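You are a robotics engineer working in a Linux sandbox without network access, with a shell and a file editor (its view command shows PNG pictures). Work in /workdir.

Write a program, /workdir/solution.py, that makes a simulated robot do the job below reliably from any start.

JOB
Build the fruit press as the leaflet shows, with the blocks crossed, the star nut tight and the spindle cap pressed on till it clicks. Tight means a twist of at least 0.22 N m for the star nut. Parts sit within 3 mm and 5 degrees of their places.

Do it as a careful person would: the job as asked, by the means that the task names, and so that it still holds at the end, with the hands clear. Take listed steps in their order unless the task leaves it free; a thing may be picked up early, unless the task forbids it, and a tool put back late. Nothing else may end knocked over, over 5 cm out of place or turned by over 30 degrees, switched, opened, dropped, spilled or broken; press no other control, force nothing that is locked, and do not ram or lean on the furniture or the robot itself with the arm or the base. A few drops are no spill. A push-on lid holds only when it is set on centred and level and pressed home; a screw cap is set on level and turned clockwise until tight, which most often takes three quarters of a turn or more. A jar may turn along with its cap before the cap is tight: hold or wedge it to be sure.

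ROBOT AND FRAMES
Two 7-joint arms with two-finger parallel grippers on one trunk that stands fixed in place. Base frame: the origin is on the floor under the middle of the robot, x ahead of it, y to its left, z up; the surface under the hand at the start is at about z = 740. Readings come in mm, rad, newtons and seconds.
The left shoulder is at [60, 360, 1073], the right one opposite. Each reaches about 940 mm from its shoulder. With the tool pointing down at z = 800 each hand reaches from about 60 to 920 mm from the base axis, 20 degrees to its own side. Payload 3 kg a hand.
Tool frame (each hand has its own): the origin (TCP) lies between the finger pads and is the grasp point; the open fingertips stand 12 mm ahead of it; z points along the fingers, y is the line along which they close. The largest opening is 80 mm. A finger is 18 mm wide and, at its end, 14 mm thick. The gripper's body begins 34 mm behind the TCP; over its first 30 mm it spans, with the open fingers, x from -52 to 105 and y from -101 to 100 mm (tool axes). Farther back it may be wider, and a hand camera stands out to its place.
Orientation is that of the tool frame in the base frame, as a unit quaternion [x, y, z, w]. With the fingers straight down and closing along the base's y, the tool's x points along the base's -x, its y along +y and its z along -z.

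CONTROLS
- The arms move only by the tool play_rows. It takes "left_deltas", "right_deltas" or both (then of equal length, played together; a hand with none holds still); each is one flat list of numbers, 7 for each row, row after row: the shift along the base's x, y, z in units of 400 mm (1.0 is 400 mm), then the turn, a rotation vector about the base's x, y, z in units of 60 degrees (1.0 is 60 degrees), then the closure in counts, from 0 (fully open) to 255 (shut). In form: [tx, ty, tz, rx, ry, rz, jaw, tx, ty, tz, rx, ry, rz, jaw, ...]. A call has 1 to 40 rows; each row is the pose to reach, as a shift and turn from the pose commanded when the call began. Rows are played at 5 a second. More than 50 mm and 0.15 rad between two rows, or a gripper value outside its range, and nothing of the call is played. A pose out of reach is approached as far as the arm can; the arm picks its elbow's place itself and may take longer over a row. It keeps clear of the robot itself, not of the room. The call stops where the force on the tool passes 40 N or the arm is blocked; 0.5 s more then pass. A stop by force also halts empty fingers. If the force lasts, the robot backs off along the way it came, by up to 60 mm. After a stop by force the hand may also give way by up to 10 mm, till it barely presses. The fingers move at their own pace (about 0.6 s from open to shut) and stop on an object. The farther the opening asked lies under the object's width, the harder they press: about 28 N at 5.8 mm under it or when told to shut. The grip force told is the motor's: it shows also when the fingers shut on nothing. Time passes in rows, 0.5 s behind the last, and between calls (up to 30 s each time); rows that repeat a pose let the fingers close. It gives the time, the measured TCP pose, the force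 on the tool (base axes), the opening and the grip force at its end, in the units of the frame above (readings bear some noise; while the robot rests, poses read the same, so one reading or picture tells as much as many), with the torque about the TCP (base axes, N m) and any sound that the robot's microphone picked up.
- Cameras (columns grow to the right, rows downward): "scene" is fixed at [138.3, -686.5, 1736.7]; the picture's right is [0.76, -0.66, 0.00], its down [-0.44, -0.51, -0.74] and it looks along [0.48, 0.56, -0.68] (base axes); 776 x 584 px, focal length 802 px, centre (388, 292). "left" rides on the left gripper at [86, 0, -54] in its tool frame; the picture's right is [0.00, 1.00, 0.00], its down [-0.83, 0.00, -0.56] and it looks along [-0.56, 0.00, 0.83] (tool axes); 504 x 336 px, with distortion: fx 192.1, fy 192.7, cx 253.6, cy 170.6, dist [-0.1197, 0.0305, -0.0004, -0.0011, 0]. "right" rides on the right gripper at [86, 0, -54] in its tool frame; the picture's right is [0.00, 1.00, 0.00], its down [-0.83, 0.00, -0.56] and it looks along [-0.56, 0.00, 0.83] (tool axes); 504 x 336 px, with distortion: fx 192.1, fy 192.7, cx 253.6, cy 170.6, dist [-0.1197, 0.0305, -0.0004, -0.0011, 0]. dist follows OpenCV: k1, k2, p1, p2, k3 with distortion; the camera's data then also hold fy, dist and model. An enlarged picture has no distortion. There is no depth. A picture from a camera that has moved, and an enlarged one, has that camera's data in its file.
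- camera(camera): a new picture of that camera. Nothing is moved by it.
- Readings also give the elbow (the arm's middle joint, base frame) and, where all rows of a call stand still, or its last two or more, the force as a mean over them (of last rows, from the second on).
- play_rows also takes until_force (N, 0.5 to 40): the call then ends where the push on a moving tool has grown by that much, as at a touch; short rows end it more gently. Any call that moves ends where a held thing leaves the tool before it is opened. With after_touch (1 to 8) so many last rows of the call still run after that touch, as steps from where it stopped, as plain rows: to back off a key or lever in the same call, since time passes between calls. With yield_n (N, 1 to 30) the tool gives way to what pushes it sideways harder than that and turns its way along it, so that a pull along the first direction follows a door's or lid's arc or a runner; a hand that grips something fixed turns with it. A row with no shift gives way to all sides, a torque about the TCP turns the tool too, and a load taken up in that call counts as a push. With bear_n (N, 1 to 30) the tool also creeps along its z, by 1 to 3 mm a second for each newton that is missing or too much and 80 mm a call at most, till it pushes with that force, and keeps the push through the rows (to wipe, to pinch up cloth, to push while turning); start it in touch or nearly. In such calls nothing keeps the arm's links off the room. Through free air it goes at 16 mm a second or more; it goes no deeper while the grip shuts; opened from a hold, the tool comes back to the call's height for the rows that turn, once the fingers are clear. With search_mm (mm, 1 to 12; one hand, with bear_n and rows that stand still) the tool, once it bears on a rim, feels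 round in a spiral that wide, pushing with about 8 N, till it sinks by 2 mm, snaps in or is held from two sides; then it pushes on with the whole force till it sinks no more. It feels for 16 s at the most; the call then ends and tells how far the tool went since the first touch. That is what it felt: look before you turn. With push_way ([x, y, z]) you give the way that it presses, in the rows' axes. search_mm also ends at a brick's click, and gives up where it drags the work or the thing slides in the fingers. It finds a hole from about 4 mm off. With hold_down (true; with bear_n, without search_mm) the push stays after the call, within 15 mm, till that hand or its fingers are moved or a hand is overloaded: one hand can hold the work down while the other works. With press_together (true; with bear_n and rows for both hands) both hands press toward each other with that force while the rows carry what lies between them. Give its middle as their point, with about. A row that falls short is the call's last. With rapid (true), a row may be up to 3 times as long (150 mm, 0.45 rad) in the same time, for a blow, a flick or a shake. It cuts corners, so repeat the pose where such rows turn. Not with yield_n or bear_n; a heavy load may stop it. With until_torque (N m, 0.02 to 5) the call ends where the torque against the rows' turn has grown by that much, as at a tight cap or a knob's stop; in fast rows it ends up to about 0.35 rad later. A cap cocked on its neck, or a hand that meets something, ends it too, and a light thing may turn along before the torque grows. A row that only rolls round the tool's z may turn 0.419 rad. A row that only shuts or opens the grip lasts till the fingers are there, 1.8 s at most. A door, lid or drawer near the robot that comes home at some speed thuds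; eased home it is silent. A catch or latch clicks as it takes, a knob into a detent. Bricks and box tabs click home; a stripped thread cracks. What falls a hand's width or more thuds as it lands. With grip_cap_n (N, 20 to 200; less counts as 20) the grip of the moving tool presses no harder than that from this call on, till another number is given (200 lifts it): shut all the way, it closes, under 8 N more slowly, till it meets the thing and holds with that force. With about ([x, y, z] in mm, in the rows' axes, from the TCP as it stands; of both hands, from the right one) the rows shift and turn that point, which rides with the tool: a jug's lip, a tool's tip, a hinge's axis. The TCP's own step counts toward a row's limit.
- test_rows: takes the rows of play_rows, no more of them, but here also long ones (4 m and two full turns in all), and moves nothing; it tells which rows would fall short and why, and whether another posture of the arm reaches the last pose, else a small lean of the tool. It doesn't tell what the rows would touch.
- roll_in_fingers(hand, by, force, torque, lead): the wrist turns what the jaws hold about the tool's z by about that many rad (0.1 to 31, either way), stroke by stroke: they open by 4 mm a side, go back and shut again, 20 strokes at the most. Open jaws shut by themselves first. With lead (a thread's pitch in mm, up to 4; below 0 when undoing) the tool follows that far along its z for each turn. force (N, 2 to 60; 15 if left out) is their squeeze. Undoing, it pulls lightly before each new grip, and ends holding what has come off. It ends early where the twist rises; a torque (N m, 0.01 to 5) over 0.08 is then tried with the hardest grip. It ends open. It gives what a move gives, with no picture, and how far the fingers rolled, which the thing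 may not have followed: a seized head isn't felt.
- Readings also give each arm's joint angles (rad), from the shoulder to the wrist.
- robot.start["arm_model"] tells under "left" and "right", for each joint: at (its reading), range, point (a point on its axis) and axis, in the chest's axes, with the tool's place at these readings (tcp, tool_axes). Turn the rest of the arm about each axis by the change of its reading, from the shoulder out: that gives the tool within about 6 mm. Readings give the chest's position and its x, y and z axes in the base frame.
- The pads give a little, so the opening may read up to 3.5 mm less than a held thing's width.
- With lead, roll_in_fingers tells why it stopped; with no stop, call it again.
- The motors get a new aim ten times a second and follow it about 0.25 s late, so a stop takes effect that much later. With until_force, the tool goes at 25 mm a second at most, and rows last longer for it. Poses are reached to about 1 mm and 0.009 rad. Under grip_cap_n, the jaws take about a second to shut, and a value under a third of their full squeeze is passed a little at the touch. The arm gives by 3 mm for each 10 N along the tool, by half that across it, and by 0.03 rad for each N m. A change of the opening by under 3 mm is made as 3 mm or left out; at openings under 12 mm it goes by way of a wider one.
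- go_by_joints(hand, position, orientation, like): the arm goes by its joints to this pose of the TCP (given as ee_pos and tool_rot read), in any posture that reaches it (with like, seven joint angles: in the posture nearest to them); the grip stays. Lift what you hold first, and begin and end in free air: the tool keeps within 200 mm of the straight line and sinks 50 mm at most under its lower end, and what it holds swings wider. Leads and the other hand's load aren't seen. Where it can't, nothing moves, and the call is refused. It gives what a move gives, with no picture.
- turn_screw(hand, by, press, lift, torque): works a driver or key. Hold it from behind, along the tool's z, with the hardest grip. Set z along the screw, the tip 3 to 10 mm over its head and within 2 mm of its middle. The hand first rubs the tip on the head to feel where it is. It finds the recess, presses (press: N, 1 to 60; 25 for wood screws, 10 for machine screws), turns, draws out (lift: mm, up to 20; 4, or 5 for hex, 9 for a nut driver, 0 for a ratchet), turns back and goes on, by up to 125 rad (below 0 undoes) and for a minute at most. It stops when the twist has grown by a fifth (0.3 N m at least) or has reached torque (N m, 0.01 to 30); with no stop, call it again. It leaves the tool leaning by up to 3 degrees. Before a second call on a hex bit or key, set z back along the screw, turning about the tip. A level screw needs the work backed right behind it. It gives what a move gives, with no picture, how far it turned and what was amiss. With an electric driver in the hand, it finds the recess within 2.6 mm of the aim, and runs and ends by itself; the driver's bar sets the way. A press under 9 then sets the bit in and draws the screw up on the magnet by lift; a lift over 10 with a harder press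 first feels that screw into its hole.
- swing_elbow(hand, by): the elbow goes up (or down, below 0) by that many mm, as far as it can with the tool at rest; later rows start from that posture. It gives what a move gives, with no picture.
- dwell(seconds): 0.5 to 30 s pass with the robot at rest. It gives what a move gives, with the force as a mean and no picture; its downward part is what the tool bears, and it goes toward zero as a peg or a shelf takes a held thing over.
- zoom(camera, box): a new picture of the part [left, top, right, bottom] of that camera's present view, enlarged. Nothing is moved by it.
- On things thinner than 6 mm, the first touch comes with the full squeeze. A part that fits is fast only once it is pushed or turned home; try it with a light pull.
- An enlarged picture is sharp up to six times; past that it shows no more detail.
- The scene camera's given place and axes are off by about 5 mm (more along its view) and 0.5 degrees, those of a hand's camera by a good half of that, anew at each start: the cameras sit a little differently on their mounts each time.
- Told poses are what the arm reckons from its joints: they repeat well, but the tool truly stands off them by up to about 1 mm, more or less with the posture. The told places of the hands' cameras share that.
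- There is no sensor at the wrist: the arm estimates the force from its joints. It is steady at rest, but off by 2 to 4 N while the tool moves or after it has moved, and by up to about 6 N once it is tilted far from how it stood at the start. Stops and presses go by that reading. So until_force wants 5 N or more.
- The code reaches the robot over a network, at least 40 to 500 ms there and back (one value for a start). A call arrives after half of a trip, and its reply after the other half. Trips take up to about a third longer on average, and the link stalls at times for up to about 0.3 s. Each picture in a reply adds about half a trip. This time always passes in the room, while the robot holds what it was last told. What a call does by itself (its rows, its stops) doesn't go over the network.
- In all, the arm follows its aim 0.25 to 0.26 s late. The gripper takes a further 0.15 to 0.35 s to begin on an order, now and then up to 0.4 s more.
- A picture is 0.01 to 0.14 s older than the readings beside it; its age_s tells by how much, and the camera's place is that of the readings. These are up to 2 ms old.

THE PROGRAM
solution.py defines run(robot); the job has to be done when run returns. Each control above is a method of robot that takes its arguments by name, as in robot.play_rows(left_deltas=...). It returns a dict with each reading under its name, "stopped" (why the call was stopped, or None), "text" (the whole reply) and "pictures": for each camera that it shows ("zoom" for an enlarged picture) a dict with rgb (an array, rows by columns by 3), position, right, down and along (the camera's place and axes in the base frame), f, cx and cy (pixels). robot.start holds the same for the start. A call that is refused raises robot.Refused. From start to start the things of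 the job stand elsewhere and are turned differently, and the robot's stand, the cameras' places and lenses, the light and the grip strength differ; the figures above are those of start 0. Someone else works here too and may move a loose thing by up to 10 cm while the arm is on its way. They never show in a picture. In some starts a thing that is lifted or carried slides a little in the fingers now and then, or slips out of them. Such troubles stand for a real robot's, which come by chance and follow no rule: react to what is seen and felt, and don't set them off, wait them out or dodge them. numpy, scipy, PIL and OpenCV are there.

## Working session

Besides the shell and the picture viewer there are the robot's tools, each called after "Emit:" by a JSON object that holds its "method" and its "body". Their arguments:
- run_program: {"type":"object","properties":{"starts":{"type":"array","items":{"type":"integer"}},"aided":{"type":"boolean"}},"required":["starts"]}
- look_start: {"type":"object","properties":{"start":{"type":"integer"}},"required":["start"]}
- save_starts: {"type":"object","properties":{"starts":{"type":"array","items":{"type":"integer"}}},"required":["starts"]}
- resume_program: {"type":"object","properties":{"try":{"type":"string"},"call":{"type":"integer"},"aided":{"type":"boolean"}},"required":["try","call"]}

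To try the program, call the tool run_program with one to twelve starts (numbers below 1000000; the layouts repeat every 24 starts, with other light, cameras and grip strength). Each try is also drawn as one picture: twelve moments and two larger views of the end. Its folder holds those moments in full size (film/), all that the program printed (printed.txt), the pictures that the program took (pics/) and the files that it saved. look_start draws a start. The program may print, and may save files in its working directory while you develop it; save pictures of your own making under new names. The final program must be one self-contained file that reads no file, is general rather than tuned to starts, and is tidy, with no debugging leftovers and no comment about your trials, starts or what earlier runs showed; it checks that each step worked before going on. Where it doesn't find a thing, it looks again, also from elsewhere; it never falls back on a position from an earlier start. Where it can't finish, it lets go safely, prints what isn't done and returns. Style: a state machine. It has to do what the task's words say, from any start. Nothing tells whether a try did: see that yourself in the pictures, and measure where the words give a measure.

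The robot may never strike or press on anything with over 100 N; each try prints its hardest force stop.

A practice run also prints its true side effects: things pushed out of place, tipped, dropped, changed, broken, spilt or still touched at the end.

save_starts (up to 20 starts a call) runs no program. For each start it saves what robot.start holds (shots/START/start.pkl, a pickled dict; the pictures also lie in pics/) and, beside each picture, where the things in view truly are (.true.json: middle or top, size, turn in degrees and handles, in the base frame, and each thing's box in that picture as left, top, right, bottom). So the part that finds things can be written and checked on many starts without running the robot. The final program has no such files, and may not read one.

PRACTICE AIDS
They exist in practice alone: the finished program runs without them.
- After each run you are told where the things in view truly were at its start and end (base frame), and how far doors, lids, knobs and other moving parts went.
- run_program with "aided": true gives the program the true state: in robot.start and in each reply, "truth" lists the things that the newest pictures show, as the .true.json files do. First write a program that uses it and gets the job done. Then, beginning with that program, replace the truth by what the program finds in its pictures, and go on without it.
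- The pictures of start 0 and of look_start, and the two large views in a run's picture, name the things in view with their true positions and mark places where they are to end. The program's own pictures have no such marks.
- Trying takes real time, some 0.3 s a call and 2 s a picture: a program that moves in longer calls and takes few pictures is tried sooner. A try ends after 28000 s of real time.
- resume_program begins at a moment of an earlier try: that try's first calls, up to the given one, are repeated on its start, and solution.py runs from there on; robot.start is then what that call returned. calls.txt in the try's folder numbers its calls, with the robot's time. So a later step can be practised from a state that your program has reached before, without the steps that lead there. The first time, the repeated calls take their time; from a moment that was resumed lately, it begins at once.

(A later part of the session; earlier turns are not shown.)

```bash
cd /workdir; cat src/f_bench.py; cat dev/s5.py dev/s4.py
```

```text
# ---------------------------------------------------------------------------------------------
# The bench: what stands where

TABLE, BOARD = 740.0, 750.0
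FINE, COARSE = Plan((360, -720), (1060, 760), 1.0), Plan((480, -600), (1000, 640), 2.0)


def disc(radius):
    return cv2.getStructuringElement(cv2.MORPH_ELLIPSE, (2 * round(radius) + 1,) * 2)


class Relief:
    """How high the given things reach over each spot of the table."""

    MARGINS = (0, 1, 3, 6, 12)

    def __init__(self, things):
        heights = np.full(FINE.x.shape, TABLE, np.float32)
        pieces = [apply(thing.pose, np.vstack([at_height(corners, z) for z in levels]))
                  for thing in things for corners, *levels in thing.kind.shape.pieces]
        for corners in sorted(pieces, key=lambda corners: corners[:, 2].max()):
            outline = np.round(16 * (corners[:, :2] - FINE.low) / FINE.cell)[:, ::-1].astype(np.int32)
            cv2.fillConvexPoly(heights, cv2.convexHull(outline), float(corners[:, 2].max()), shift=4)
        self.grown = {margin: cv2.dilate(heights, disc(margin)) for margin in self.MARGINS}

    def height(self, points, margin=0):
        return self.grown[margin][FINE.cells(points)]

    def overlap(self, points, margin):
        """How far the points have to rise to clear everything that is within the margin sideways."""
        return float((self.height(points, margin) - points[:, 2]).max())

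    def crowding(self, points):
        """0 for points that have room, more for tight ones and infinite for those that touch."""
        for margin, cost in ((12, 0.0), (6, 0.3), (3, 0.8), (1, 2.0), (0, 4.0)):
            if self.overlap(points, margin) < 0:
                return cost
        return np.inf


class Bench:
    """The frame, the rack, the loose parts and the ones built in."""

    def __init__(self):
        self.frame, self.rack = Thing(FRAME_KIND, None), Thing(RACK_KIND, None)
        self.loose = []
        self.built = {}                                 # step: fitted part
        self.vanished = []                              # things as they were last thought to stand
        self.tight = self.clicked = False
        self.room = np.zeros(COARSE.x.shape)            # how far bare surface extends round each spot

    @property
    def front(self):
        """How near to the robot the table is known to come."""
        return apply(self.rack.pose, RACK.bounds)[:, 0].min() - 10

    def press(self):
        return [] if self.frame.pose is None else [self.frame, *self.built.values()]

    def things(self, without=None):
        things = [*([] if without is self.frame else self.press()), self.rack, *self.loose]
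        return [thing for thing in things if thing is not without and thing.pose is not None]

    def forget(self, thing):
        if thing in self.loose:
            self.loose.remove(thing)
        self.vanished.append(Thing(thing.kind, thing.pose))
        thing.pose = None

    def relief(self, without=None):
        return Relief(self.things(without))

    def screens(self, point, without=None, within=220.0):
        return [(thing.kind.shape, thing.pose) for thing in self.things(without)
                if norm((place_of(thing.pose) - point)[:2]) < within]

    def next_steps(self):
        """The open steps of the lowest number."""
        steps = [step for step in STEPS if step not in self.built]
        return [step for step in steps if step.number == steps[0].number]

    def lacking(self, kind):
        needed = sum(step.kind is kind and step not in self.built for step in STEPS)
        return needed - sum(thing.kind is kind for thing in self.loose)

    def note_room(self, view):
        """Marks the surface that this view from above shows without any edge."""
        points = COARSE.points(TABLE + 4)
        flat = np.log(sample(view.image, view.pixels(points), cv2.BORDER_REPLICATE) + 25)
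        slope = np.hypot(*(norm(cv2.Sobel(flat, cv2.CV_32F, *order), axis=2) for order in ((1, 0), (0, 1)))) / 8
        bare = (slope < 0.13) & view.sees(points.reshape(-1, 3), margin=4).reshape(slope.shape)
        room = COARSE.cell * cv2.distanceTransform(np.pad(bare, 1).astype(np.uint8), cv2.DIST_L2, 5)[1:-1, 1:-1]
        self.room = np.maximum(self.room, room)

    def sightings(self, kind, views, count, lie=None, least=None):
        """Where things of this kind seem to rest in that lie, the likeliest first."""
        relief, found, lie = self.relief(), [], lie or kind.lies[0]
        sketch, highest = sketch_of(kind.shape, lie.pose), BOARD + (3 if least is None else 23)
        for view in views:
            for spot in proposals(view, sketch, lie.period, TABLE + 5, count):
                support = BOARD if kind is FULL_RACK else max(relief.height(place_of(spot)), TABLE + 2)
                guess, screens = view.at_level(spot, support) @ lie.pose, self.screens(place_of(spot))
                if support > highest or view.sees(apply(guess, kind.shape.points), screens).mean() < 0.6:
                    continue
                sighting = locate(view, kind.shape, guess, 4, 8, 0.08 if lie.period else 0, screens)
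                if kind.tint is None or kind.tint(view.colours(apply(sighting.pose, kind.spots))):
                    sighting.pose = view.at_level(sighting.pose @ inv(lie.pose), support) @ lie.pose
                    found.append(sighting)
        return sorted((sighting for sighting in found if sighting.score >= (least or kind.least)), key=lambda s: -s.score)

    def is_paler_than_rack(self, thing, views):
        points = apply(thing.pose, thing.kind.skin)
        top = points[points[:, 2] > points[:, 2].max() - 0.5]
        top, rack = (top + top.mean(0)) / 2, apply(self.rack.pose, RACK_SPOTS)
        ratios = [np.median(view.colours(top)[:, 1]) / np.median(view.colours(rack[view.sees(rack)])[:, 1] + 1)
                  for view in views if view.sees(top).all() and view.sees(rack).mean() > 0.3]
        return np.median(ratios or 9.0) > 1.35

    def credit(self, thing, views):
        """How well the thing's whole outline shows in the best two views; less where one was sought in vain."""
        middle = thing.middle
        found = [locate(view, thing.kind.shape, thing.pose, 4, 0, 0.05, self.screens(middle))
                 for view in views if view.holds(view.pixels(middle))]
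        merits = sorted((sighting.score + sighting.closure) / 2 for sighting in found
                        if sighting.count > 0.5 * max(other.count for other in found))
        doubts = sum(other.kind is thing.kind and norm(other.middle - middle) < 15 for other in self.vanished)
        return np.mean(merits[-2:] or 0.0) - 0.15 * doubts

    def is_vacant(self, thing):
        points = apply(thing.pose, thing.kind.skin)
        inner = thing.middle + 0.85 * (points - thing.middle)
        return np.mean(self.relief().height(inner) > points[:, 2].min() + 11) < 0.1

    def find_frame(self, views):
        for sighting in self.sightings(FRAME_KIND, views, 2)[:1]:
            def spout_redness(where):
                spout = apply(where, SPOUT)
                seen = [redness(view.colours(spout))[view.sees(spout, [(FRAME, where)], -8)] for view in views]
                return np.concatenate([*seen, [0.0]]).mean()
            self.frame.pose = max(FRAME_KIND.twins(sighting.pose), key=spout_redness)

    def find_rack(self, views):
        """Finds the rack with its staves still in it."""
        for sighting in self.sightings(FULL_RACK, views, 2)[:1]:
            self.rack.pose = max((sighting.pose @ upright((0, 0, 0), turn) for turn in (0, PI)),
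                                 key=lambda where: sum(locate(view, RACK, where, 4).evidence for view in views))
            self.loose += [Thing(STAVE, self.rack.pose @ slot) for slot in RACK_SLOTS]

    def find_parts(self, views):
        """Finds parts that stand upright, staves apart."""
        for kind in (DRAIN, HALF_PLATE, BLOCK, NUT, WASHER, CAP):
            for sighting in self.sightings(kind, views, 6) if self.lacking(kind) else ():
                thing = Thing(kind, sighting.pose, doubtful=bool(self.vanished))
                if self.lacking(kind) and self.is_vacant(thing):
                    self.loose.append(thing)

    def find_stray(self, kind, views):
        """Finds a part that may have fallen, toppled or come to lean on something."""
        things = [Thing(kind, sighting.pose) for lie in kind.lies for sighting in self.sightings(kind, views, 10, lie, 0.4)]
        things = [thing for thing in things if self.is_vacant(thing)]
        if kind is STAVE:
            things += [thing for slot in RACK_SLOTS for thing in [Thing(kind, self.rack.pose @ slot)]
                       if all(norm(other.middle - thing.middle) > 20 for other in self.loose)]
            things = [thing for thing in things if self.is_paler_than_rack(thing, views)]
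        credits = [self.credit(thing, views) for thing in things]
        if max(credits, default=0.0) > 0.45:
            self.loose.append(things[np.argmax(credits)])
            self.loose[-1].doubtful = True


exec(open('/workdir/dev/s4.py').read().split("if __name__")[0])
for s in map(int,sys.argv[1:]):
    b,views,b0,old=load(s);t=time.time();cr=Bench.credit;L=[]
    def credit(self,th,v):
        x=cr(self,th,v);L.append((x,th));return x
    Bench.credit=credit;b.find_stray(STAVE,views);Bench.credit=cr;seen=[];out=[]
    for x,th in sorted(L,key=lambda p:-p[0]):
        if x<.42 or any(norm(th.middle-m)<12 for m in seen): continue
        seen.append(th.middle);out.append('%s%.2f %s'%('T' if min(norm(th.middle-t) for t in TR[s])<12 else '--',x,th.middle.round().astype(int)))
    print(s,len(L),'%.0fs'%(time.time()-t),'; '.join(out))
exec(open('/workdir/dev/lib.py').read())
TR={24:[(619,393,754),(622,363,764),(782,198,744),(650,199,744),(721,244,744),(693,162,750),(627,174,752),(714,198,744),(738,106,744)],
26:[(664,68,753),(655,166,754),(581,171,754),(755,5,754),(762,31,744),(651,284,754),(655,97,751),(718,72,752),(703,48,744)],
29:[(782,244,790),(704,143,762),(694,40,775),(627,28,744),(706,84,750),(616,230,754),(576,71,744),(628,163,764),(762,64,744),(679,136,754)],
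34:[(861,192,780)]}
def load(s):
    r=('023' if s==34 else '026')+'_start%d'%s;d='/workdir/runs/'+r;ns=sorted(int(os.path.basename(x)[:4]) for x in glob.glob(d+'/ov/*.pkl'))
    if s==34: c=415;e=min(x for x in (int(os.path.basename(x)[:4]) for x in glob.glob(d+'/st/0*.pkl')) if x>c);new=[n for n in ns if c<n<=e];b=B(r+'/',e,'choose').bench
    else: new=ns[-12:];b=B(r+'/',None,'choose').bench
    f=int(os.path.basename(sorted(glob.glob(d+'/st/*_choose.pkl'))[0])[:4]);b0=B(r+'/',f,'choose').bench
    return b,[V(r,n) for n in new],b0,[V(r,n) for n in ns if n<=f]
if __name__=='__main__':
  for s in map(int,sys.argv[1:]):
    b,views,b0,old=load(s);t=time.time();L=[]
    for k,lie in enumerate(STAVE.lies):
        for si in b.sightings(STAVE,views,12,lie):
            th=Thing(STAVE,si.pose)
            if any(norm(th.middle-o[0].middle)<4 and o[1]==k for o in L) or not b.is_vacant(th): continue
            def sc(vs,b):
                F=[v.locate(STAVE.shape,th.pose,4,0,.05,b.screens(th.middle)) for v in vs if v.holds(v.pixels(th.middle))]
                return sorted(((f.score,f.closure,f.count) for f in F if f.count>100),key=lambda x:-x[0]-x[1])[:3]
            L.append((th,k,sc(views,b),sc(old,b0)))
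    print('==',s,len(L),'%.0fs'%(time.time()-t))
    for th,k,n,o in sorted(L,key=lambda x:-sum(a+c for a,c,_ in x[2][:2]))[:14]:
        print('T' if min(norm(th.middle-t) for t in TR[s])<9 else '-',k,th.middle.round().astype(int),' '.join('%.2f/%.2f'%x[:2] for x in n),'| old',' '.join('%.2f/%.2f'%x[:2] for x in o[:1]))
```

```bash
cd /workdir; cat src/a_geometry.py src/c_vision.py
```

```text
"""Builds the fruit press of the leaflet with two arms and their hand cameras.

Lengths are mm, angles rad unless a name says degrees; a pose is a 4 x 4 matrix in the base frame.
"""
from dataclasses import dataclass, field
from enum import Enum, auto

import cv2
import numpy as np
from scipy.optimize import least_squares
from scipy.spatial import KDTree
from scipy.spatial.transform import Rotation

PI = np.pi
rad = np.radians
norm = np.linalg.norm
inv = np.linalg.inv


# ---------------------------------------------------------------------------------------------
# Poses

def pose(position=(0, 0, 0), rotvec=(0, 0, 0)):
    result = np.eye(4)
    result[:3, :3] = Rotation.from_rotvec(rotvec).as_matrix()
    result[:3, 3] = position
    return result


def shift(x=0.0, y=0.0, z=0.0):
    return pose((x, y, z))


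def upright(position, yaw=0.0):
    return pose(position, (0, 0, yaw))


def hand_pose(position, yaw=0.0, lean=0.0):
    """Fingers down. At yaw 0 the camera is on the robot's side; a lean over 0 raises the camera."""
    return upright(position, yaw) @ pose(rotvec=(0, PI + lean, 0))


def apply(transform, points):
    return np.asarray(points, float) @ transform[:3, :3].T + transform[:3, 3]


def stepped(transform, axes, step):
    """The pose after a shift and a turn, given in those axes."""
    return axes @ pose(step[:3], step[3:]) @ inv(axes) @ transform


def place_of(transform):
    return transform[..., :3, 3]


def yaw_of(transform):
    """Heading of a pose, taken from its y axis, which stays level when a hand leans."""
    return np.arctan2(-transform[0, 1], transform[1, 1])


def rotvec_of(transform):
    return Rotation.from_matrix(transform[:3, :3]).as_rotvec()


def wrap(angle, period=2 * PI):
    return (angle + period / 2) % period - period / 2


def apart(a, b):
    """Distance and angle between two poses."""
    return norm(place_of(a) - place_of(b)), norm(rotvec_of(inv(a) @ b))


def unit(vector):
    return vector / norm(vector, axis=-1, keepdims=True)


def turned(corners, angle):
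    c, s = np.cos(angle), np.sin(angle)
    return np.asarray(corners, float) @ [[c, s], [-s, c]]


def rectangle(x0, x1, y0, y1):
    return np.array([(x0, y0), (x1, y0), (x1, y1), (x0, y1)], float)


def octagon(x, y, cut):
    """A rectangle round the origin with its corners cut off."""
    quarter = np.array([(x, y - cut), (x - cut, y)])
    return np.vstack([quarter, quarter[::-1] * (-1, 1), -quarter, quarter[::-1] * (1, -1)])


def outward(corners):
    """The normals of a convex polygon's sides."""
    normals = unit(turned(np.roll(corners, -1, axis=0) - corners, PI / 2))
    return normals * np.sign((corners[0] - corners.mean(0)) @ normals[0])


def circle(radius, count, start=0.0, end=2 * PI):
    angles = start + (np.arange(count) + 0.5) / count * (end - start)
    return radius * np.c_[np.cos(angles), np.sin(angles)]


def at_height(corners, z):
    return np.c_[corners, np.full(len(corners), z)]


# ---------------------------------------------------------------------------------------------
# Vision

CAMERA_IN_TOOL = pose((86.2, 0, -53.9), (0, -rad(34.21), 0)) @ upright((0, 0, 0), PI / 2)


def edge_field(image, blur):
    """Edge directions as complex numbers of doubled angle, near 1 in size on any clear edge."""
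    if blur > 1:
        image = cv2.GaussianBlur(image, (0, 0), 0.5 * blur)
    dx, dy = (cv2.Sobel(image, cv2.CV_32F, *order) * max(blur, 1) / 8 for order in ((1, 0), (0, 1)))
    xx, yy, xy = (dx * dx).sum(2), (dy * dy).sum(2), (dx * dy).sum(2)
    scale = cv2.dilate(xx + yy, np.ones((2 * round(blur) + 3,) * 2)) + 4 * np.median(xx + yy) + 4 * max(blur, 1) ** 2
    return cv2.GaussianBlur(np.dstack([(yy - xx) / scale, -2 * xy / scale]), (0, 0), min(blur, 0.3 + 0.7 * blur))


def doubled(tangents):
    angles = 2 * np.arctan2(tangents[..., 1], tangents[..., 0])
    return np.stack([np.cos(angles), np.sin(angles)], axis=-1)


def sample(image, pixels, border=cv2.BORDER_CONSTANT, method=cv2.INTER_LINEAR):
    pixels = np.asarray(pixels, np.float32)
    return cv2.remap(image, pixels[..., 0], pixels[..., 1], method, borderMode=border)


def span(reach, step):
    return np.arange(-round(reach / step), round(reach / step) + 1) * step


def lattice(x=(0,), y=(0,), z=(0,), rx=(0,), ry=(0,), rz=(0,)):
    """All combinations of these shifts and turns."""
    return np.array(np.meshgrid(x, y, z, rx, ry, rz), float).reshape(6, -1).T


@dataclass
class Sighting:
    pose: np.ndarray
    score: float        # share of the edges in sight that the picture shows
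    count: int = 0      # of the edge points in sight
    closure: float = 0.0    # the score of the side that shows least

    @property
    def evidence(self):
        return self.count * (self.score - 0.4)


class View:
    """An undistorted picture from a hand camera."""

    def __init__(self, picture, mount, width):
        told = np.eye(4)
        told[:3] = np.stack([picture[key] for key in ("right", "down", "along", "position")], axis=1)
        self.told = pose(place_of(told), rotvec_of(told))
        self.picture, self.width = picture, width
        self.tool = self.told @ inv(CAMERA_IN_TOOL)
        self.camera = self.told @ mount
        self.focal, self.centre = picture["f"], np.array([picture["cx"], picture["cy"]]) - 0.5
        self.image = cv2.GaussianBlur(np.asarray(picture["rgb"], np.float32), (0, 0), 0.6)
        self.fields = {}
        self.grain = float(np.median(norm(np.diff(self.image, axis=1), axis=2)))
        self.screens = hand_screens(self.tool, width)

    def pixels(self, points):
        seen = apply(inv(self.camera), points)
        return seen[..., :2] / np.maximum(seen[..., 2:], 1.0) * self.focal + self.centre

    def holds(self, pixels, margin=3):
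        return ((pixels > margin) & (pixels < np.array(self.image.shape[1::-1]) - 1 - margin)).all(-1)

    def scale_at(self, point):
        """Pixels to a mm."""
        return self.focal / max(apply(inv(self.camera), point)[2], 1.0)

    def sees(self, points, screens=(), margin=0.5):
        seen = self.holds(self.pixels(points))
        for shape, where in (*self.screens, *screens):
            back = inv(where)
            seen[seen] = ~shape.hides(apply(back, points[seen]), apply(back, place_of(self.camera)), margin)
        return seen

    def at_level(self, where, height):
        """The pose moved along its line of sight to that height."""
        eye, spot = place_of(self.camera), place_of(where)
        return shift(*(spot - eye) * (height - spot[2]) / (spot[2] - eye[2])) @ where

    def colours(self, points):
        return sample(self.image, self.pixels(points)[None], cv2.BORDER_REPLICATE)[0]

    def edges_of(self, shape, where, screens):
        """The edge points in sight and their tangents, in the shape's axes."""
        points, tangents = shape.edges(apply(inv(where), place_of(self.camera)))
        seen = self.sees(apply(where, points), screens)
        return points[seen], tangents[seen]

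    def ways(self, points, tangents, where):
        return unit(self.pixels(apply(where, points + 0.1 * tangents)) - self.pixels(apply(where, points)))

    def agreement(self, shape, guess, axes, steps, screens, blur):
        """How well the shape lies on edges when the guess is moved by each of the steps."""
        points, tangents = self.edges_of(shape, guess, screens)
        scores = np.zeros(len(steps))
        if len(points) < 8:
            return scores
        few = np.linspace(0, len(points) - 1, min(len(points), 300)).astype(int)
        points, tangents = points[few], tangents[few]
        turns, groups = np.unique(steps[:, 3:], axis=0, return_inverse=True)
        for group, turn in enumerate(turns):
            chosen, swung = groups.ravel() == group, stepped(guess, axes, (0, 0, 0, *turn))
            moved = apply(swung, points) + (steps[chosen, :3] @ axes[:3, :3].T)[:, None]
            found = sample(self.directions(blur), self.pixels(moved))
            scores[chosen] = (found * doubled(self.ways(points, tangents, swung))).sum((1, 2))
        return scores

    def directions(self, blur):
        if blur not in self.fields:
            self.fields[blur] = edge_field(self.image, blur)
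        return self.fields[blur]

    def nearest_edges(self, pixels, ways, reach):
        """For each pixel, how far across its way an edge lies, and how strong that is."""
        across = turned(ways, PI / 2)
        steps = np.arange(-reach - 1, reach + 1.01, 0.5)
        profile = np.mean([sample(self.image, pixels[:, None] + steps[:, None] * across[:, None] + along * ways[:, None],
                                  cv2.BORDER_REPLICATE, cv2.INTER_CUBIC) for along in (-1.5, 0, 1.5)], axis=0)
        slope = norm(profile[:, 2:] - profile[:, :-2], axis=2)
        before, here, after, steps = slope[:, :-2], slope[:, 1:-1], slope[:, 2:], steps[2:-2]
        merit = np.minimum(here, 25) * np.exp(-(steps / reach) ** 2) * ((here >= before) & (here > after))
        best = np.arange(len(pixels)), merit.argmax(1)
        bend = np.minimum(before[best] - 2 * here[best] + after[best], -1e-6)
        offsets = steps[best[1]] + 0.25 * np.clip((before[best] - after[best]) / bend, -1, 1)
        return offsets, here[best] * (merit[best] > 0) * (here[best] > 1.5 + 1.5 * self.grain)






def sweep(views, shape, guess, axes, steps, screens=(), blur=1.0, count=1):
    """Of the guess moved by each step, the distinct poses that lie best on edges."""
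    scores = sum(view.agreement(shape, guess, axes, steps, screens, blur) for view in views) - 1e-6 * norm(steps, axis=1)
    poses, outlines = [], []
    for step in steps[np.argsort(-scores)[:60 * count - 59]]:
        where = stepped(guess, axes, step)
        outline = np.vstack([view.pixels(apply(where, shape.points)) for view in views])
        if len(poses) < count and all(norm(outline - other, axis=1).max() > 5 * blur for other in outlines):
            poses.append(where)
            outlines.append(outline)
    return poses


def fit(views, shape, start, axes, spread, screens=(), reaches=(3, 2, 2)):
    """The pose near the start whose edges lie on those of the pictures; spread says how freely it may move."""
    seen = [(view, points, tangents) for view in views
            for points, tangents in [view.edges_of(shape, start, screens)] if len(points) >= 8]
    if not seen:
        return Sighting(start, 0.0)

    def pixels_at(amounts):
        return [view.pixels(apply(stepped(start, axes, amounts), points)) for view, points, _ in seen]

    def misses(amounts):
        return ((np.vstack(pixels_at(amounts)) - np.vstack(pixels)) * across).sum(1) - offsets

    change = np.zeros(6)
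    for reach in reaches:
        pixels = pixels_at(change)
        ways = [view.ways(points, tangents, stepped(start, axes, change)) for view, points, tangents in seen]
        across = turned(np.vstack(ways), PI / 2)
        offsets, strength = np.hstack([view.nearest_edges(at, way, reach) for (view, _, _), at, way in zip(seen, pixels, ways)])
        slopes = np.stack([(misses(change + 1e-4 * way) - misses(change)) / 1e-4 for way in np.eye(6)], axis=1)
        for _ in range(4):
            miss = misses(change)
            weights = np.minimum(strength / 15, 1) / (1 + (miss / (0.25 * reach)) ** 2) / 0.7 ** 2
            change -= np.linalg.solve(slopes.T @ (slopes * weights[:, None]) + np.diag(np.power(spread, -2.0)),
                                      slopes.T @ (weights * miss) + change / np.square(spread))
    directions = np.vstack([sample(view.directions(1.0), at[None])[0] for (view, _, _), at in zip(seen, pixels_at(change))])
    shown = (abs(misses(change)) < 1.2) & (strength > 0) & ((directions * doubled(np.vstack(ways))).sum(1) > 0.05)
    facing = across * np.sign((np.vstack([at - at.mean(0) for at in pixels]) * across).sum(1, keepdims=True))
    sides = [facing @ way > 0.75 for way in circle(1.0, 12)]
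    closure = min((shown[side].mean() for side in sides if side.sum() >= 6), default=0.0)
    return Sighting(stepped(start, axes, change), float(shown.mean()), len(shown), float(closure))


def search(views, shape, guess, axes, steps, spread, screens=(), count=3):
    """The best of the fits that begin at the guess itself and at the likeliest steps from it."""
    starts = [guess, *sweep(views, shape, guess, axes, steps, screens, 1.5, count)]
    return max((fit(views, shape, start, axes, spread, screens) for start in starts), key=lambda found: found.evidence)


def locate(view, shape, guess, reach, rise=0.0, twist=0.0, screens=(), count=1):
    """Finds a thing that lies as guessed, within reach of the guess sideways, in height and in yaw."""
    middle = apply(guess, shape.points.mean(0))
    pixel, axes = 1 / view.scale_at(middle), shift(*middle)
    unmoved = fit([view], shape, guess, axes, (3, 3, max(rise, 1e-3), 1e-5, 1e-5, max(twist, 1e-5)), screens)
    if reach <= 1.5 * pixel:
        return unmoved
    step, size = max(reach / 10, pixel), norm((apply(guess, shape.points) - middle)[:, :2], axis=1).max()
    steps = lattice(span(reach, step), span(reach, step), span(rise, 2.5 * step), rz=span(twist, 1.5 * step / size))
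    nearer = (2.5 * step if step > 1.5 * pixel else 0.0, min(rise, 6 * step), min(twist, 3 * step / size))
    found = [locate(view, shape, where, *nearer, screens)
             for where in sweep([view], shape, guess, axes, steps, screens, max(1.0, 0.5 * step / pixel), count)]
    return max([*found, unmoved], key=lambda sighting: sighting.score)


def pinpoint(views, shape, guess, twist, screens):
    """The pose near the guess, tipped in any way, on which several views agree."""
    steps = lattice(span(4, 2), span(4, 2), span(18, 3), span(0.45, 0.09), span(0.45, 0.09), span(twist / 2, 0.1))
    spread, found = (3, 3, 3, 0.1, 0.1, 0.1), []
    for view in views:
        level = locate(view, shape, guess, 15, 0, twist, screens, 3).pose
        axes = pose(apply(level, shape.bounds.mean(0)), rotvec_of(view.camera))
        found.append(fit(views, shape, search(views, shape, level, axes, steps, spread, screens).pose, axes, spread, screens))
    return max(found, key=lambda sighting: sighting.evidence)


class Plan:
    """A raster over the work area: rows along x, columns along y."""

    def __init__(self, low, high, cell):
        self.low, self.cell = np.array(low, float), cell
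        self.x, self.y = np.meshgrid(np.arange(low[0], high[0], cell), np.arange(low[1], high[1], cell), indexing="ij")

    def points(self, z):
        return np.dstack([self.x, self.y, np.full(self.x.shape, z)])

    def cells(self, points):
        index = np.round((np.asarray(points)[..., :2] - self.low) / self.cell).astype(int)
        index = np.clip(index, 0, np.subtract(self.x.shape, 1))
        return index[..., 0], index[..., 1]


def sketch_of(shape, where):
    """Edge points and their tangents by height: level edges that show from above, and plumb ones of a slender thing."""
    points, tangents = shape.edges(apply(inv(where), (0, 0, 1e4)))
    points, tangents, bounds = apply(where, points), tangents @ where[:3, :3].T, apply(where, shape.bounds)
    heights = points[:, 2].round(1)
    shown = (heights > bounds[:, 2].min() + 3.5) & (abs(tangents[:, 2]) < 0.1)
    sketch = {z: (points[shown & level, :2], tangents[shown & level, :2]) for z in np.unique(heights[shown]) for level in [heights == z]}
    if np.ptp(bounds[:, 2]) > 2 * np.ptp(bounds[:, :2]):
        corners = np.unique(bounds[:, :2], axis=0)
        sketch.update({z: (np.repeat(corners, 8, axis=0), None) for z in np.arange(7.0, bounds[:, 2].max() - 5, 12)})
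    return sketch


def proposals(view, sketch, period, support, count):
    """The likeliest poses of a thing that stands about at the support's height, in a view from above."""
    x, y = place_of(view.camera)[:2]
    plan = Plan((x - 220, y - 360), (x + 330, y + 360), 1.4)
    size = tuple(cv2.getOptimalDFTSize(n) for n in plan.x.shape)
    plumb, spectra = doubled(np.dstack([plan.y - y, plan.x - x])).astype(np.float32), {}
    for z, (_, tangents) in sketch.items():
        pixels = view.pixels(plan.points(support + z))
        found = edge_field(sample(view.image, pixels, cv2.BORDER_REPLICATE), 0.8) * view.holds(pixels)[..., None]
        if tangents is None:
            found = np.dstack([(found * plumb).sum(2), np.zeros_like(found[..., 0])])
        spectra[z] = cv2.dft(np.pad(found, [(0, size[0] - found.shape[0]), (0, size[1] - found.shape[1]), (0, 0)]))
    radius = max(norm(points, axis=1).max() for points, _ in sketch.values())
    best, yaws = np.full(size, -1.0), np.zeros(size)
    for yaw in np.linspace(0, period, int(period * radius / 3.5) + 1, endpoint=False):
        product = 0
        for z, (points, tangents) in sketch.items():
            stencil = np.zeros((*size, 2), np.float32)
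            index = np.round(turned(points, yaw) / plan.cell).astype(int) % size
            np.add.at(stencil, (index[:, 0], index[:, 1]), (1, 0) if tangents is None else doubled(turned(tangents, yaw)[:, ::-1]))
            product = product + cv2.mulSpectrums(spectra[z], cv2.dft(stencil), 0, conjB=True)
        score = cv2.idft(product, flags=cv2.DFT_SCALE)[..., 0] / sum(len(points) for points, _ in sketch.values())
        yaws[score > best] = yaw
        best = np.maximum(best, score)
    best = best[:plan.x.shape[0], :plan.x.shape[1]]
    peaks = np.argwhere((best == cv2.dilate(best, np.ones((13, 13)))) & (best > 0.1))
    peaks = peaks[np.argsort(-best[tuple(peaks.T)])[:count]]
    return [upright((plan.x[i, j], plan.y[i, j], support), yaws[i, j]) for i, j in peaks]
```

```bash
cd /workdir; cat src/d_arm.py src/e_parts.py
```

```text
# ---------------------------------------------------------------------------------------------
# Arms

class Trouble(Exception):
    """A step didn't go as planned; perhaps because a thing lies otherwise than was thought, or is gone."""

    def __init__(self, text, suspect=None, missing=None):
        super().__init__(text)
        self.suspect, self.missing = suspect, missing


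WRIST_BACK, WRIST_ASIDE, MAX_STRETCH = 206.0, 88.0, 712.0
UPPER_ARM, FOREARM = 326.6, 392.8
LEAST_BEND = -0.33              # between the forearm and the tool
ROLL_RANGE = (-3.65, 2.05)      # of the last joint
ROLL_EXTRA = 0.2                # what the elbow adds at either end
FULL_OPENING = 80.0
FOREARM_SECTION = np.vstack([at_height(circle(62 * np.cos(dip), 16), -62 * np.sin(dip)) for dip in rad([0, 25, 50, 75])])


class Arm:
    """One arm with its gripper and camera."""

    def __init__(self, robot, side):
        self.robot, self.side = robot, side
        self.shoulder = np.add(robot.start["chest position"], robot.start["arm_model"][side]["point"][0])
        self.sense = 1.0 if side == "left" else -1.0
        self.lens = robot.start["pictures"][side]
        self.mount = np.eye(4)          # the true camera in the told one
        self.calibrated = False
        self.offset = np.zeros(3)       # the camera's account of the TCP less the reading
        self.opening = FULL_OPENING
        self.heard = ""                 # the sounds during this arm's moves
        self.read(robot.start)
        self.home = self.tool

    def read(self, reply):
        self.reply = reply
        self.heard += str(reply.get("heard") or "")
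        self.told = pose(reply[self.side + "_ee_pos"], Rotation.from_quat(reply[self.side + "_tool_rot"]).as_rotvec())
        self.roll = reply[self.side + "_joint angles"][6]
        self.width = reply[self.side + "_grip_width"]
        self.force = np.array(reply[self.side + "_contact_force"])
        self.torque = np.array(reply[self.side + "_ft_torque"])

    @property
    def tool(self):
        return shift(*self.offset) @ self.told

    @property
    def rest(self):
        return hand_pose((430, self.sense * 420, 1060), -self.sense * PI / 2)

    def bearing(self, point):
        return np.arctan2(point[1] - self.shoulder[1], point[0] - self.shoulder[0])

    def wrist(self, tools):
        """Where the forearm ends for poses, as long as it is unrolled."""
        axis, ray = tools[..., :3, 2], place_of(tools) - self.shoulder
        return place_of(tools) - WRIST_BACK * axis - WRIST_ASIDE * unit(ray - (ray * axis).sum(-1, keepdims=True) * axis)

    def forearm(self, tool):
        """Points on the forearm's underside, where it lies as low as it can. It bulges toward the other arm."""
        wrist = self.wrist(tool)
        inward = self.sense * unit(np.cross(tool[:3, 2], place_of(tool) - self.shoulder))
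        return np.vstack([wrist + along * unit(self.shoulder - wrist) + aside * inward + FOREARM_SECTION
                          for along in (0, 50, 100, 150) for aside in (0, 75)])

    def posture(self, tools, near=sum(ROLL_RANGE) / 2):
        """Shoulder-to-wrist distance and last joint's angle for poses."""
        wrist = self.wrist(tools)
        x, y = (((wrist - place_of(tools)) * tools[..., :3, axis]).sum(-1) for axis in (0, 1))
        return norm(wrist - self.shoulder, axis=-1), near + wrap(self.sense * np.arctan2(y, x) - near)

    def clockwise_room(self, tool):
        """How far the hand can turn clockwise from a pose."""
        roll = self.posture(tool)[1]
        return roll - ROLL_RANGE[0] if self.side == "left" else ROLL_RANGE[1] - roll

    def strain(self, tools):
        """0 for easy poses, more near the arm's limits and infinite beyond them."""
        stretch, roll = self.posture(tools)
        axis, line = tools[..., :3, 2], unit(self.wrist(tools) - self.shoulder)
        fold = np.clip((FOREARM ** 2 + stretch ** 2 - UPPER_ARM ** 2) / (2 * FOREARM * stretch), -1, 1)
        bend = np.arccos((axis * line).sum(-1)) - np.arccos(fold)
        swing = abs(unit(np.cross(axis, line))[..., 2])
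        spare = np.minimum(roll - ROLL_RANGE[0], ROLL_RANGE[1] - roll)
        strain = (np.maximum(0, 1 - (MAX_STRETCH - stretch) / 40) + np.maximum(0, 1 - spare / 0.25) ** 2
                  + np.maximum(0, 1 - (bend - LEAST_BEND) / 0.18) + 8 * np.maximum(0, swing - 0.65) + abs(tools[..., 2, 1]))
        askew = (axis[..., 2] > -0.4) | (abs(tools[..., 2, 1]) > 0.45) | (swing > 0.85)
        return np.where((stretch > MAX_STRETCH) | (spare < -ROLL_EXTRA) | (bend < LEAST_BEND) | askew, np.inf, strain)

    def drawn_in(self, tool):
        """The pose, drawn level toward the shoulder as far as it takes to reach it."""
        for _ in range(3):
            excess = max(0.0, self.posture(tool)[0] - MAX_STRETCH - 3)
            tool = shift(*excess * unit((self.shoulder - place_of(tool))[:2])) @ tool
        return tool

    def vantage(self, target, yaw, lean, distance, aside=0.0):
        """A pose of about that yaw whose camera has the target that far ahead, and that far toward the picture's top."""
        for _ in range(2):
            tool = hand_pose((0, 0, 0), yaw, lean)
            tool = self.drawn_in(shift(*target - apply(tool @ CAMERA_IN_TOOL, (0, -aside, distance))) @ tool)
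            roll = self.posture(tool)[1]
            yaw += self.sense * (np.clip(roll, *ROLL_RANGE) - roll)
        return tool

    def heading(self, tool, *near):
        """The pose's yaw, unwound as the last joint has to be to get there."""
        rough = self.bearing(place_of(tool)) + self.sense * self.posture(tool, *near)[1]
        return rough + wrap(yaw_of(tool) - rough)

    def between(self, start, goal, pace=40.0, turn_pace=0.13):
        """Evenly spaced poses up to the goal, turning the way that the last joint allows."""
        slight = norm(place_of(goal - start)[:2]) < 50 and apart(start, goal)[1] < 0.3
        yaws = self.heading(start, self.roll), self.heading(goal, self.roll) if slight else self.heading(goal)
        first, last = (pose(rotvec=(0, 0, -yaw)) @ end for yaw, end in zip(yaws, (start, goal)))
        tip = rotvec_of(last @ inv(first))
        distance = norm(place_of(goal) - place_of(start))
        count = int(max(distance / pace, np.hypot(yaws[1] - yaws[0], norm(tip)) / turn_pace)) + 1
        steps = []
        for share in np.arange(1, count + 1) / count:
            step = pose(rotvec=(0, 0, yaws[0] + share * (yaws[1] - yaws[0]))) @ pose(rotvec=share * tip) @ first
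            step[:3, 3] = place_of(start) + share * (place_of(goal) - place_of(start))
            steps.append(self.drawn_in(step))
        return steps

    def play(self, steps, **options):
        """Plays poses as rows. Returns why the arm stopped early, or None."""
        closure, start = 255 * (1 - self.opening / FULL_OPENING), self.tool
        while steps:
            count = 1
            while count < min(len(steps), 40) and apart(start, steps[count])[1] < 2.9:
                count += 1
            batch, steps = steps[:count], steps[count:]
            rows = [float(value) for step in batch for value in
                    (*(place_of(step) - place_of(start)) / 400, *rotvec_of(step @ inv(start)) / (PI / 3), closure)]
            self.read(self.robot.play_rows(**{self.side + "_deltas": rows}, **options))
            start = batch[-1]
            distance, angle = apart(self.tool, start)
            if self.reply["stopped"] or distance > 15 or angle > 0.1:
                return self.reply["stopped"] or "it fell short"
        return None

    def move(self, *goals, pace=40.0, **options):
        steps = []
        for start, goal in zip((self.tool, *goals), goals):
            steps += self.between(start, goal, pace)
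            steps.append(steps[-1])
        return self.play(steps, **options)

    def require(self, stopped):
        if stopped:
            raise Trouble(f"the {self.side} arm stopped on its way: {stopped}")

    def go(self, *goals, **options):
        """A move through free air, which nothing may stop."""
        self.require(self.move(*goals, **options))

    def cruise(self, goal):
        """A long move through free air, in stages, with the elbow kept up."""
        steps = self.between(self.tool, goal)
        for stage in np.array_split(steps, -(-len(steps) // 8)):
            self.require(self.play([*stage, stage[-1]]))
            self.raise_elbow()

    def screw(self, axis, angle, lead, pace, **options):
        """Turns clockwise round an upright axis, sinking by the lead for each turn."""
        turns = np.linspace(0, angle, int(angle / pace) + 2)[1:]
        steps = [upright(axis - (0, 0, lead * turn / (2 * PI)), -turn) @ shift(*-axis) @ self.tool for turn in turns]
        return self.play(steps + 2 * steps[-1:], **options)

    def settle(self, goal, within):
        for _ in range(3):
            if norm(place_of(self.tool - goal) * (1, 1, 0.5)) < within:
                break
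            self.go(goal, pace=10.0)

    def raise_elbow(self):
        """Swings the elbow back up if it has drifted round the line from shoulder to wrist, above all outward."""
        line = unit(apply(self.tool, (0, 0, -WRIST_BACK)) - self.shoulder)
        elbow = self.reply[self.side + "_elbow"] - self.shoulder
        aside = elbow - (elbow @ line) * line
        sag = norm(aside) * norm(line[:2]) - aside[2]
        if sag > 30 or (self.sense * np.cross(line, aside)[2] > 50 and self.sense * elbow[1] > 20):
            self.read(self.robot.swing_elbow(hand=self.side, by=float(1.3 * sag + 5)))

    def set_opening(self, opening, **options):
        self.opening = float(np.clip(opening, 0, FULL_OPENING))
        self.play([self.tool] * 3, **options)

    def spans(self, width):
        """Whether the shut jaws stand as they do on a thing of that width."""
        return width - 4.5 < self.width < width + 2

    def look(self, points, least=28.0):
        """An enlarged picture that holds the given points."""
        height, width = self.lens["rgb"].shape[:2]
        seen = apply(inv(self.tool @ CAMERA_IN_TOOL @ self.mount), points)
        flat = seen[:, :2] / np.maximum(seen[:, 2:], 1.0)
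        square = np.minimum((flat ** 2).sum(1, keepdims=True), 3.0)
        k1, k2 = self.lens["dist"][:2]
        pixels = flat * (1 + k1 * square + k2 * square ** 2) * self.lens["f"] + (self.lens["cx"], self.lens["cy"])
        low, high = np.clip([pixels.min(0), pixels.max(0)], 0, (width, height))
        half = np.array([width / height, 1.0])
        half = half * np.clip(((high - low) / 2 / half).max(), least, height / 2 - 0.01)
        middle = np.clip((low + high) / 2, half, (width, height) - half)
        box = [float(value) for value in (*(middle - half), *(middle + half))]
        view = View(self.robot.zoom(camera=self.side, box=box)["pictures"]["zoom"], self.mount, self.width)
        self.offset = place_of(view.tool) - place_of(self.told)
        return view


# ---------------------------------------------------------------------------------------------
# The parts and the leaflet's steps

@dataclass(eq=False)
class Grip:
    tool: np.ndarray        # the TCP in the part's axes
    width: float            # of the part between the pads
    slack: float            # how much wider the jaws stand open round it
    cost: float = 0.0
    builds: bool = True     # False for a grip that only serves to set the part aside

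    def __post_init__(self):
        self.skin = apply(self.tool, hand_skin(min(self.width + self.slack, FULL_OPENING)))


def low_tool(x, yaw, lean, gap=2.0):
    """The hand's pose whose fingertips reach down to that gap over the surface."""
    return hand_pose((x, 0, gap + 12 * np.cos(lean) + 9 * abs(np.sin(lean))), yaw, lean)


@dataclass(eq=False)
class Lie:
    """A way to rest on a level surface."""
    pose: np.ndarray        # of the part, from the spot of the surface under its middle
    period: float           # the turn after which it looks the same; 0 if it is round
    slant: float = 0.0      # how far it is tipped while it is laid down


@dataclass(eq=False)
class Kind:
    name: str
    shape: Shape
    period: float           # as in its upright lie
    least: float            # the score that a sighting needs
    grips: list = field(default_factory=list)
    spots: np.ndarray = None        # where its colour shows
    tint: callable = None           # tells from the colours there whether it can be this kind
    toppled: list = field(default_factory=list)     # its lies besides the upright one

    def __post_init__(self):
        self.skin, self.lies = self.shape.skin(), [Lie(np.eye(4), self.period), *self.toppled]
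        self.shifting_grips = []        # which only serve to move it while it lies toppled
        for lie in self.toppled:
            length, width, height = np.ptp(apply(lie.pose, self.shape.bounds), axis=0)
            self.shifting_grips += [Grip(inv(lie.pose) @ low_tool(x, yaw, rad(lean), max(1.5, height - 20)), width, 12, 1.0, False)
                                    for x in (0, -25)[:1 + (length > 60)] for yaw in (0, PI) for lean in (0, 25)]

    def twins(self, where):
        """All poses that stand for the same place."""
        return [where @ upright((0, 0, 0), turn) for turn in np.arange(0, 2 * PI - 1e-6, self.period or rad(15))]


def redness(colours):
    red, green, blue = np.moveaxis(colours, -1, 0)
    return (red - green - 1.2 * abs(green - blue)) / (red + green + blue + 30)


def is_red(colours):
    return np.median(redness(colours)) > 0.07


def is_warm(colours):
    red, green, blue = np.median(colours, axis=0)
    return red > 1.15 * blue and red > 0.9 * green and green > 0.9 * blue


def is_dotted(colours):
    return colours.mean(1).std() > 0.06 * colours.mean() and np.median(redness(colours)) < 0.05


def is_black(colours):
    colour = np.median(colours, axis=0)
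    return colour.max() < 85 and np.ptp(colour) < 8 + 0.3 * colour.max()


def low_grips(width, slack, yaw=0.0, ahead=0.0, cost=0.0, builds=True):
    return [Grip(upright((0, 0, 0), yaw) @ low_tool(ahead, 0, lean), width, slack, cost + extra, builds and lean >= 0)
            for lean, extra in zip(rad([-25, 0, 15, 28, 40]), (0.6, 0.3, 0.0, 0.1, 0.3))]


def raising_grips(lie, width, gap):
    """Grips near either end of a lying stave, by which it can be stood up."""
    return [Grip(inv(lie.pose) @ low_tool(-28, yaw, rad(lean), gap), width, 12, 2.0, builds=False)
            for yaw, lean in ((0, -28), (PI, 45))]


STAVE_FLAT = Lie(pose((40, 0, 4.05), (0, -PI / 2, 0)) @ upright((0, 0, 0), PI / 2), PI)
STAVE_ON_EDGE = Lie(pose((40, 0, 14.05), (0, -PI / 2, 0)), PI)
STAVE_REVERSED = pose((0, 0, 80), (PI, 0, 0))
CAP_UPTURNED = Lie(pose((0, 0, 18.5), (0, PI, 0)), 0)
CAP_ON_SIDE = Lie(pose((9.25, 0, 11.1), (0, -PI / 2, 0)), 2 * PI, slant=rad(-10))

FRAME_KIND = Kind("frame", FRAME, PI / 5, 0.6,
                  [Grip(upright((SLOT_RADIUS, 0, 0), yaw) @ hand_pose((2, 0, 107), 0, rad(45)), 13.6, 12) for yaw in (PI / 2, -PI / 2)])
RACK_KIND = Kind("rack", RACK, 2 * PI, 0.45)
FULL_RACK = Kind("rack", LOADED_RACK, 2 * PI, 0.5, [], at_height(rectangle(-170, -100, -80, 80), 0), is_warm)
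DRAIN = Kind("drain plate", drain_shape(), 0, 0.55, [Grip(hand_pose((3, 0, 20.5), 0, rad(38)), 25.4, 10)],
             at_height(np.vstack([circle(radius, 20) for radius in (20, 27, 34, 41)]), 4), is_dotted)
HALF_PLATE = Kind("half plate", half_plate_shape(), 2 * PI, 0.7,
                  [Grip(hand_pose((0, 23.5, 47), PI / 2, rad(15)), 21.8, 5),
                   *(Grip(hand_pose((0, 30, 42), yaw, rad(lean)), width, 12, builds=False) for lean in (0, 20, 35)
                     for yaw, width in ((0, 28.2), (PI / 2, 21.8), (PI, 28.2), (-PI / 2, 21.8)))],
                  at_height([(30, 8), (-30, 8), (25, 25), (-25, 25)], 11.8), is_warm)
STAVE = Kind("stave", stave_shape(), PI, 0.55,
             [Grip(hand_pose((3, 0, 77), 0, rad(38)), 8, 8), Grip(hand_pose((0, 4, 74), PI / 2, rad(38)), 28.1, 10, 2.0, False),
              *raising_grips(STAVE_FLAT, 28.1, 1.5), *raising_grips(STAVE_ON_EDGE, 8, 7.0)],
             np.array([(x, 0, z) for x in (-7, 7) for z in (40, 55, 70)], float), is_warm, [STAVE_FLAT, STAVE_ON_EDGE])
BLOCK = Kind("block", block_shape(), PI, 0.72,
             [Grip(hand_pose((12, 0, 20), 0, rad(25)), 30, 7),
              *(Grip(hand_pose((0, 0, 17), 0, rad(lean)), 30, 12, builds=False) for lean in (0, 35))],
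             at_height([(x, y) for x in (-35, -20, 20, 35) for y in (-7, 7)], 18), is_warm)
WASHER = Kind("washer", washer_shape(), 0, 0.76, low_grips(32.2, 12), at_height(circle(12, 12), 10), is_warm)
NUT = Kind("star nut", nut_shape(), PI / 2, 0.66,
           low_grips(57.8, 10) + low_grips(45.9, 10, PI / 4, ahead=19, cost=0.5, builds=False)[2:]
           + low_grips(13, 10, ahead=27, cost=1.0, builds=False),
           at_height(np.vstack([circle(radius, 4, -PI / 4, 7 * PI / 4) for radius in (11, 17, 23)]), 17), is_red)
CAP = Kind("spindle cap", cap_shape(), 0, 0.72,
           low_grips(22.2, 12) + [Grip(hand_pose((0, 0, z), 0, rad(lean)) @ shift(z=-7.5), 22.2, 12, 2.0, builds)
                                  for z, lean, builds in ((9.5, 60, True), (8.0, 150, False))],
           at_height(circle(4, 8), 12), is_black, [CAP_UPTURNED, CAP_ON_SIDE])


@dataclass(eq=False)
class Step:
    number: int             # in the leaflet; steps of one number may be taken in any order
    kind: Kind
    seat: np.ndarray        # the part's pose in the frame's axes
    entry: float            # height of the part's foot where the frame begins to guide it
    slide: float = 0.0      # the last bit of the way, which the fingers can't follow
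    bow: tuple = ()         # lifts on the way down and how far along its y the part swerves there


STEPS = [
    Step(2, DRAIN, shift(z=FLOOR), SPINDLE_TOP, slide=31.0),
    *(Step(3, HALF_PLATE, upright((0, 0, FLOOR + 4), yaw), RING_TOP, bow=((26, 0), (20, 2), (11, 2), (7, 0.3)))
      for yaw in (0, PI)),
    *(Step(4, STAVE, upright((0, 0, FLOOR), angle) @ upright((SLOT_RADIUS, 0, 0), PI / 2), RING_TOP)
      for angle in np.arange(10) * PI / 5),
    Step(5, BLOCK, upright((0, 0, 110.0), PI / 2), SPINDLE_TOP),
    Step(6, BLOCK, shift(z=128.0), SPINDLE_TOP),
    Step(7, WASHER, shift(z=146.0), SPINDLE_TOP),
    NUT_STEP := Step(8, NUT, shift(z=167.0), SPINDLE_TOP),
    CAP_STEP := Step(9, CAP, shift(z=178.0), SPINDLE_TOP),
]
KINDS = list(dict.fromkeys(step.kind for step in STEPS))
WRENCH = Grip(hand_pose((0, 0, 16), PI / 4), 35.7, 24)      # the pads lie between the star nut's arms
NUT_HOME, LEAD = 156.0, 2.0


@dataclass(eq=False)
class Thing:
    kind: Kind
    pose: np.ndarray        # None while it is sought
    doubtful: bool = False  # it may be tipped, or not be there at all
    examined: bool = False  # from several sides, where it lies now
    shunned: list = field(default_factory=list)     # poses of the hand that failed to take it

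    @property
    def middle(self):
        return apply(self.pose, self.kind.shape.bounds.mean(0))

    @property
    def is_round(self):
        return not self.kind.period and abs(self.pose[2, 2]) > 0.8


@dataclass(eq=False)
class Fitted:
    """A part that is built in and goes where the frame goes."""
    kind: Kind
    frame: Thing
    seat: np.ndarray

    @property
    def pose(self):
        return self.frame.pose @ self.seat
```

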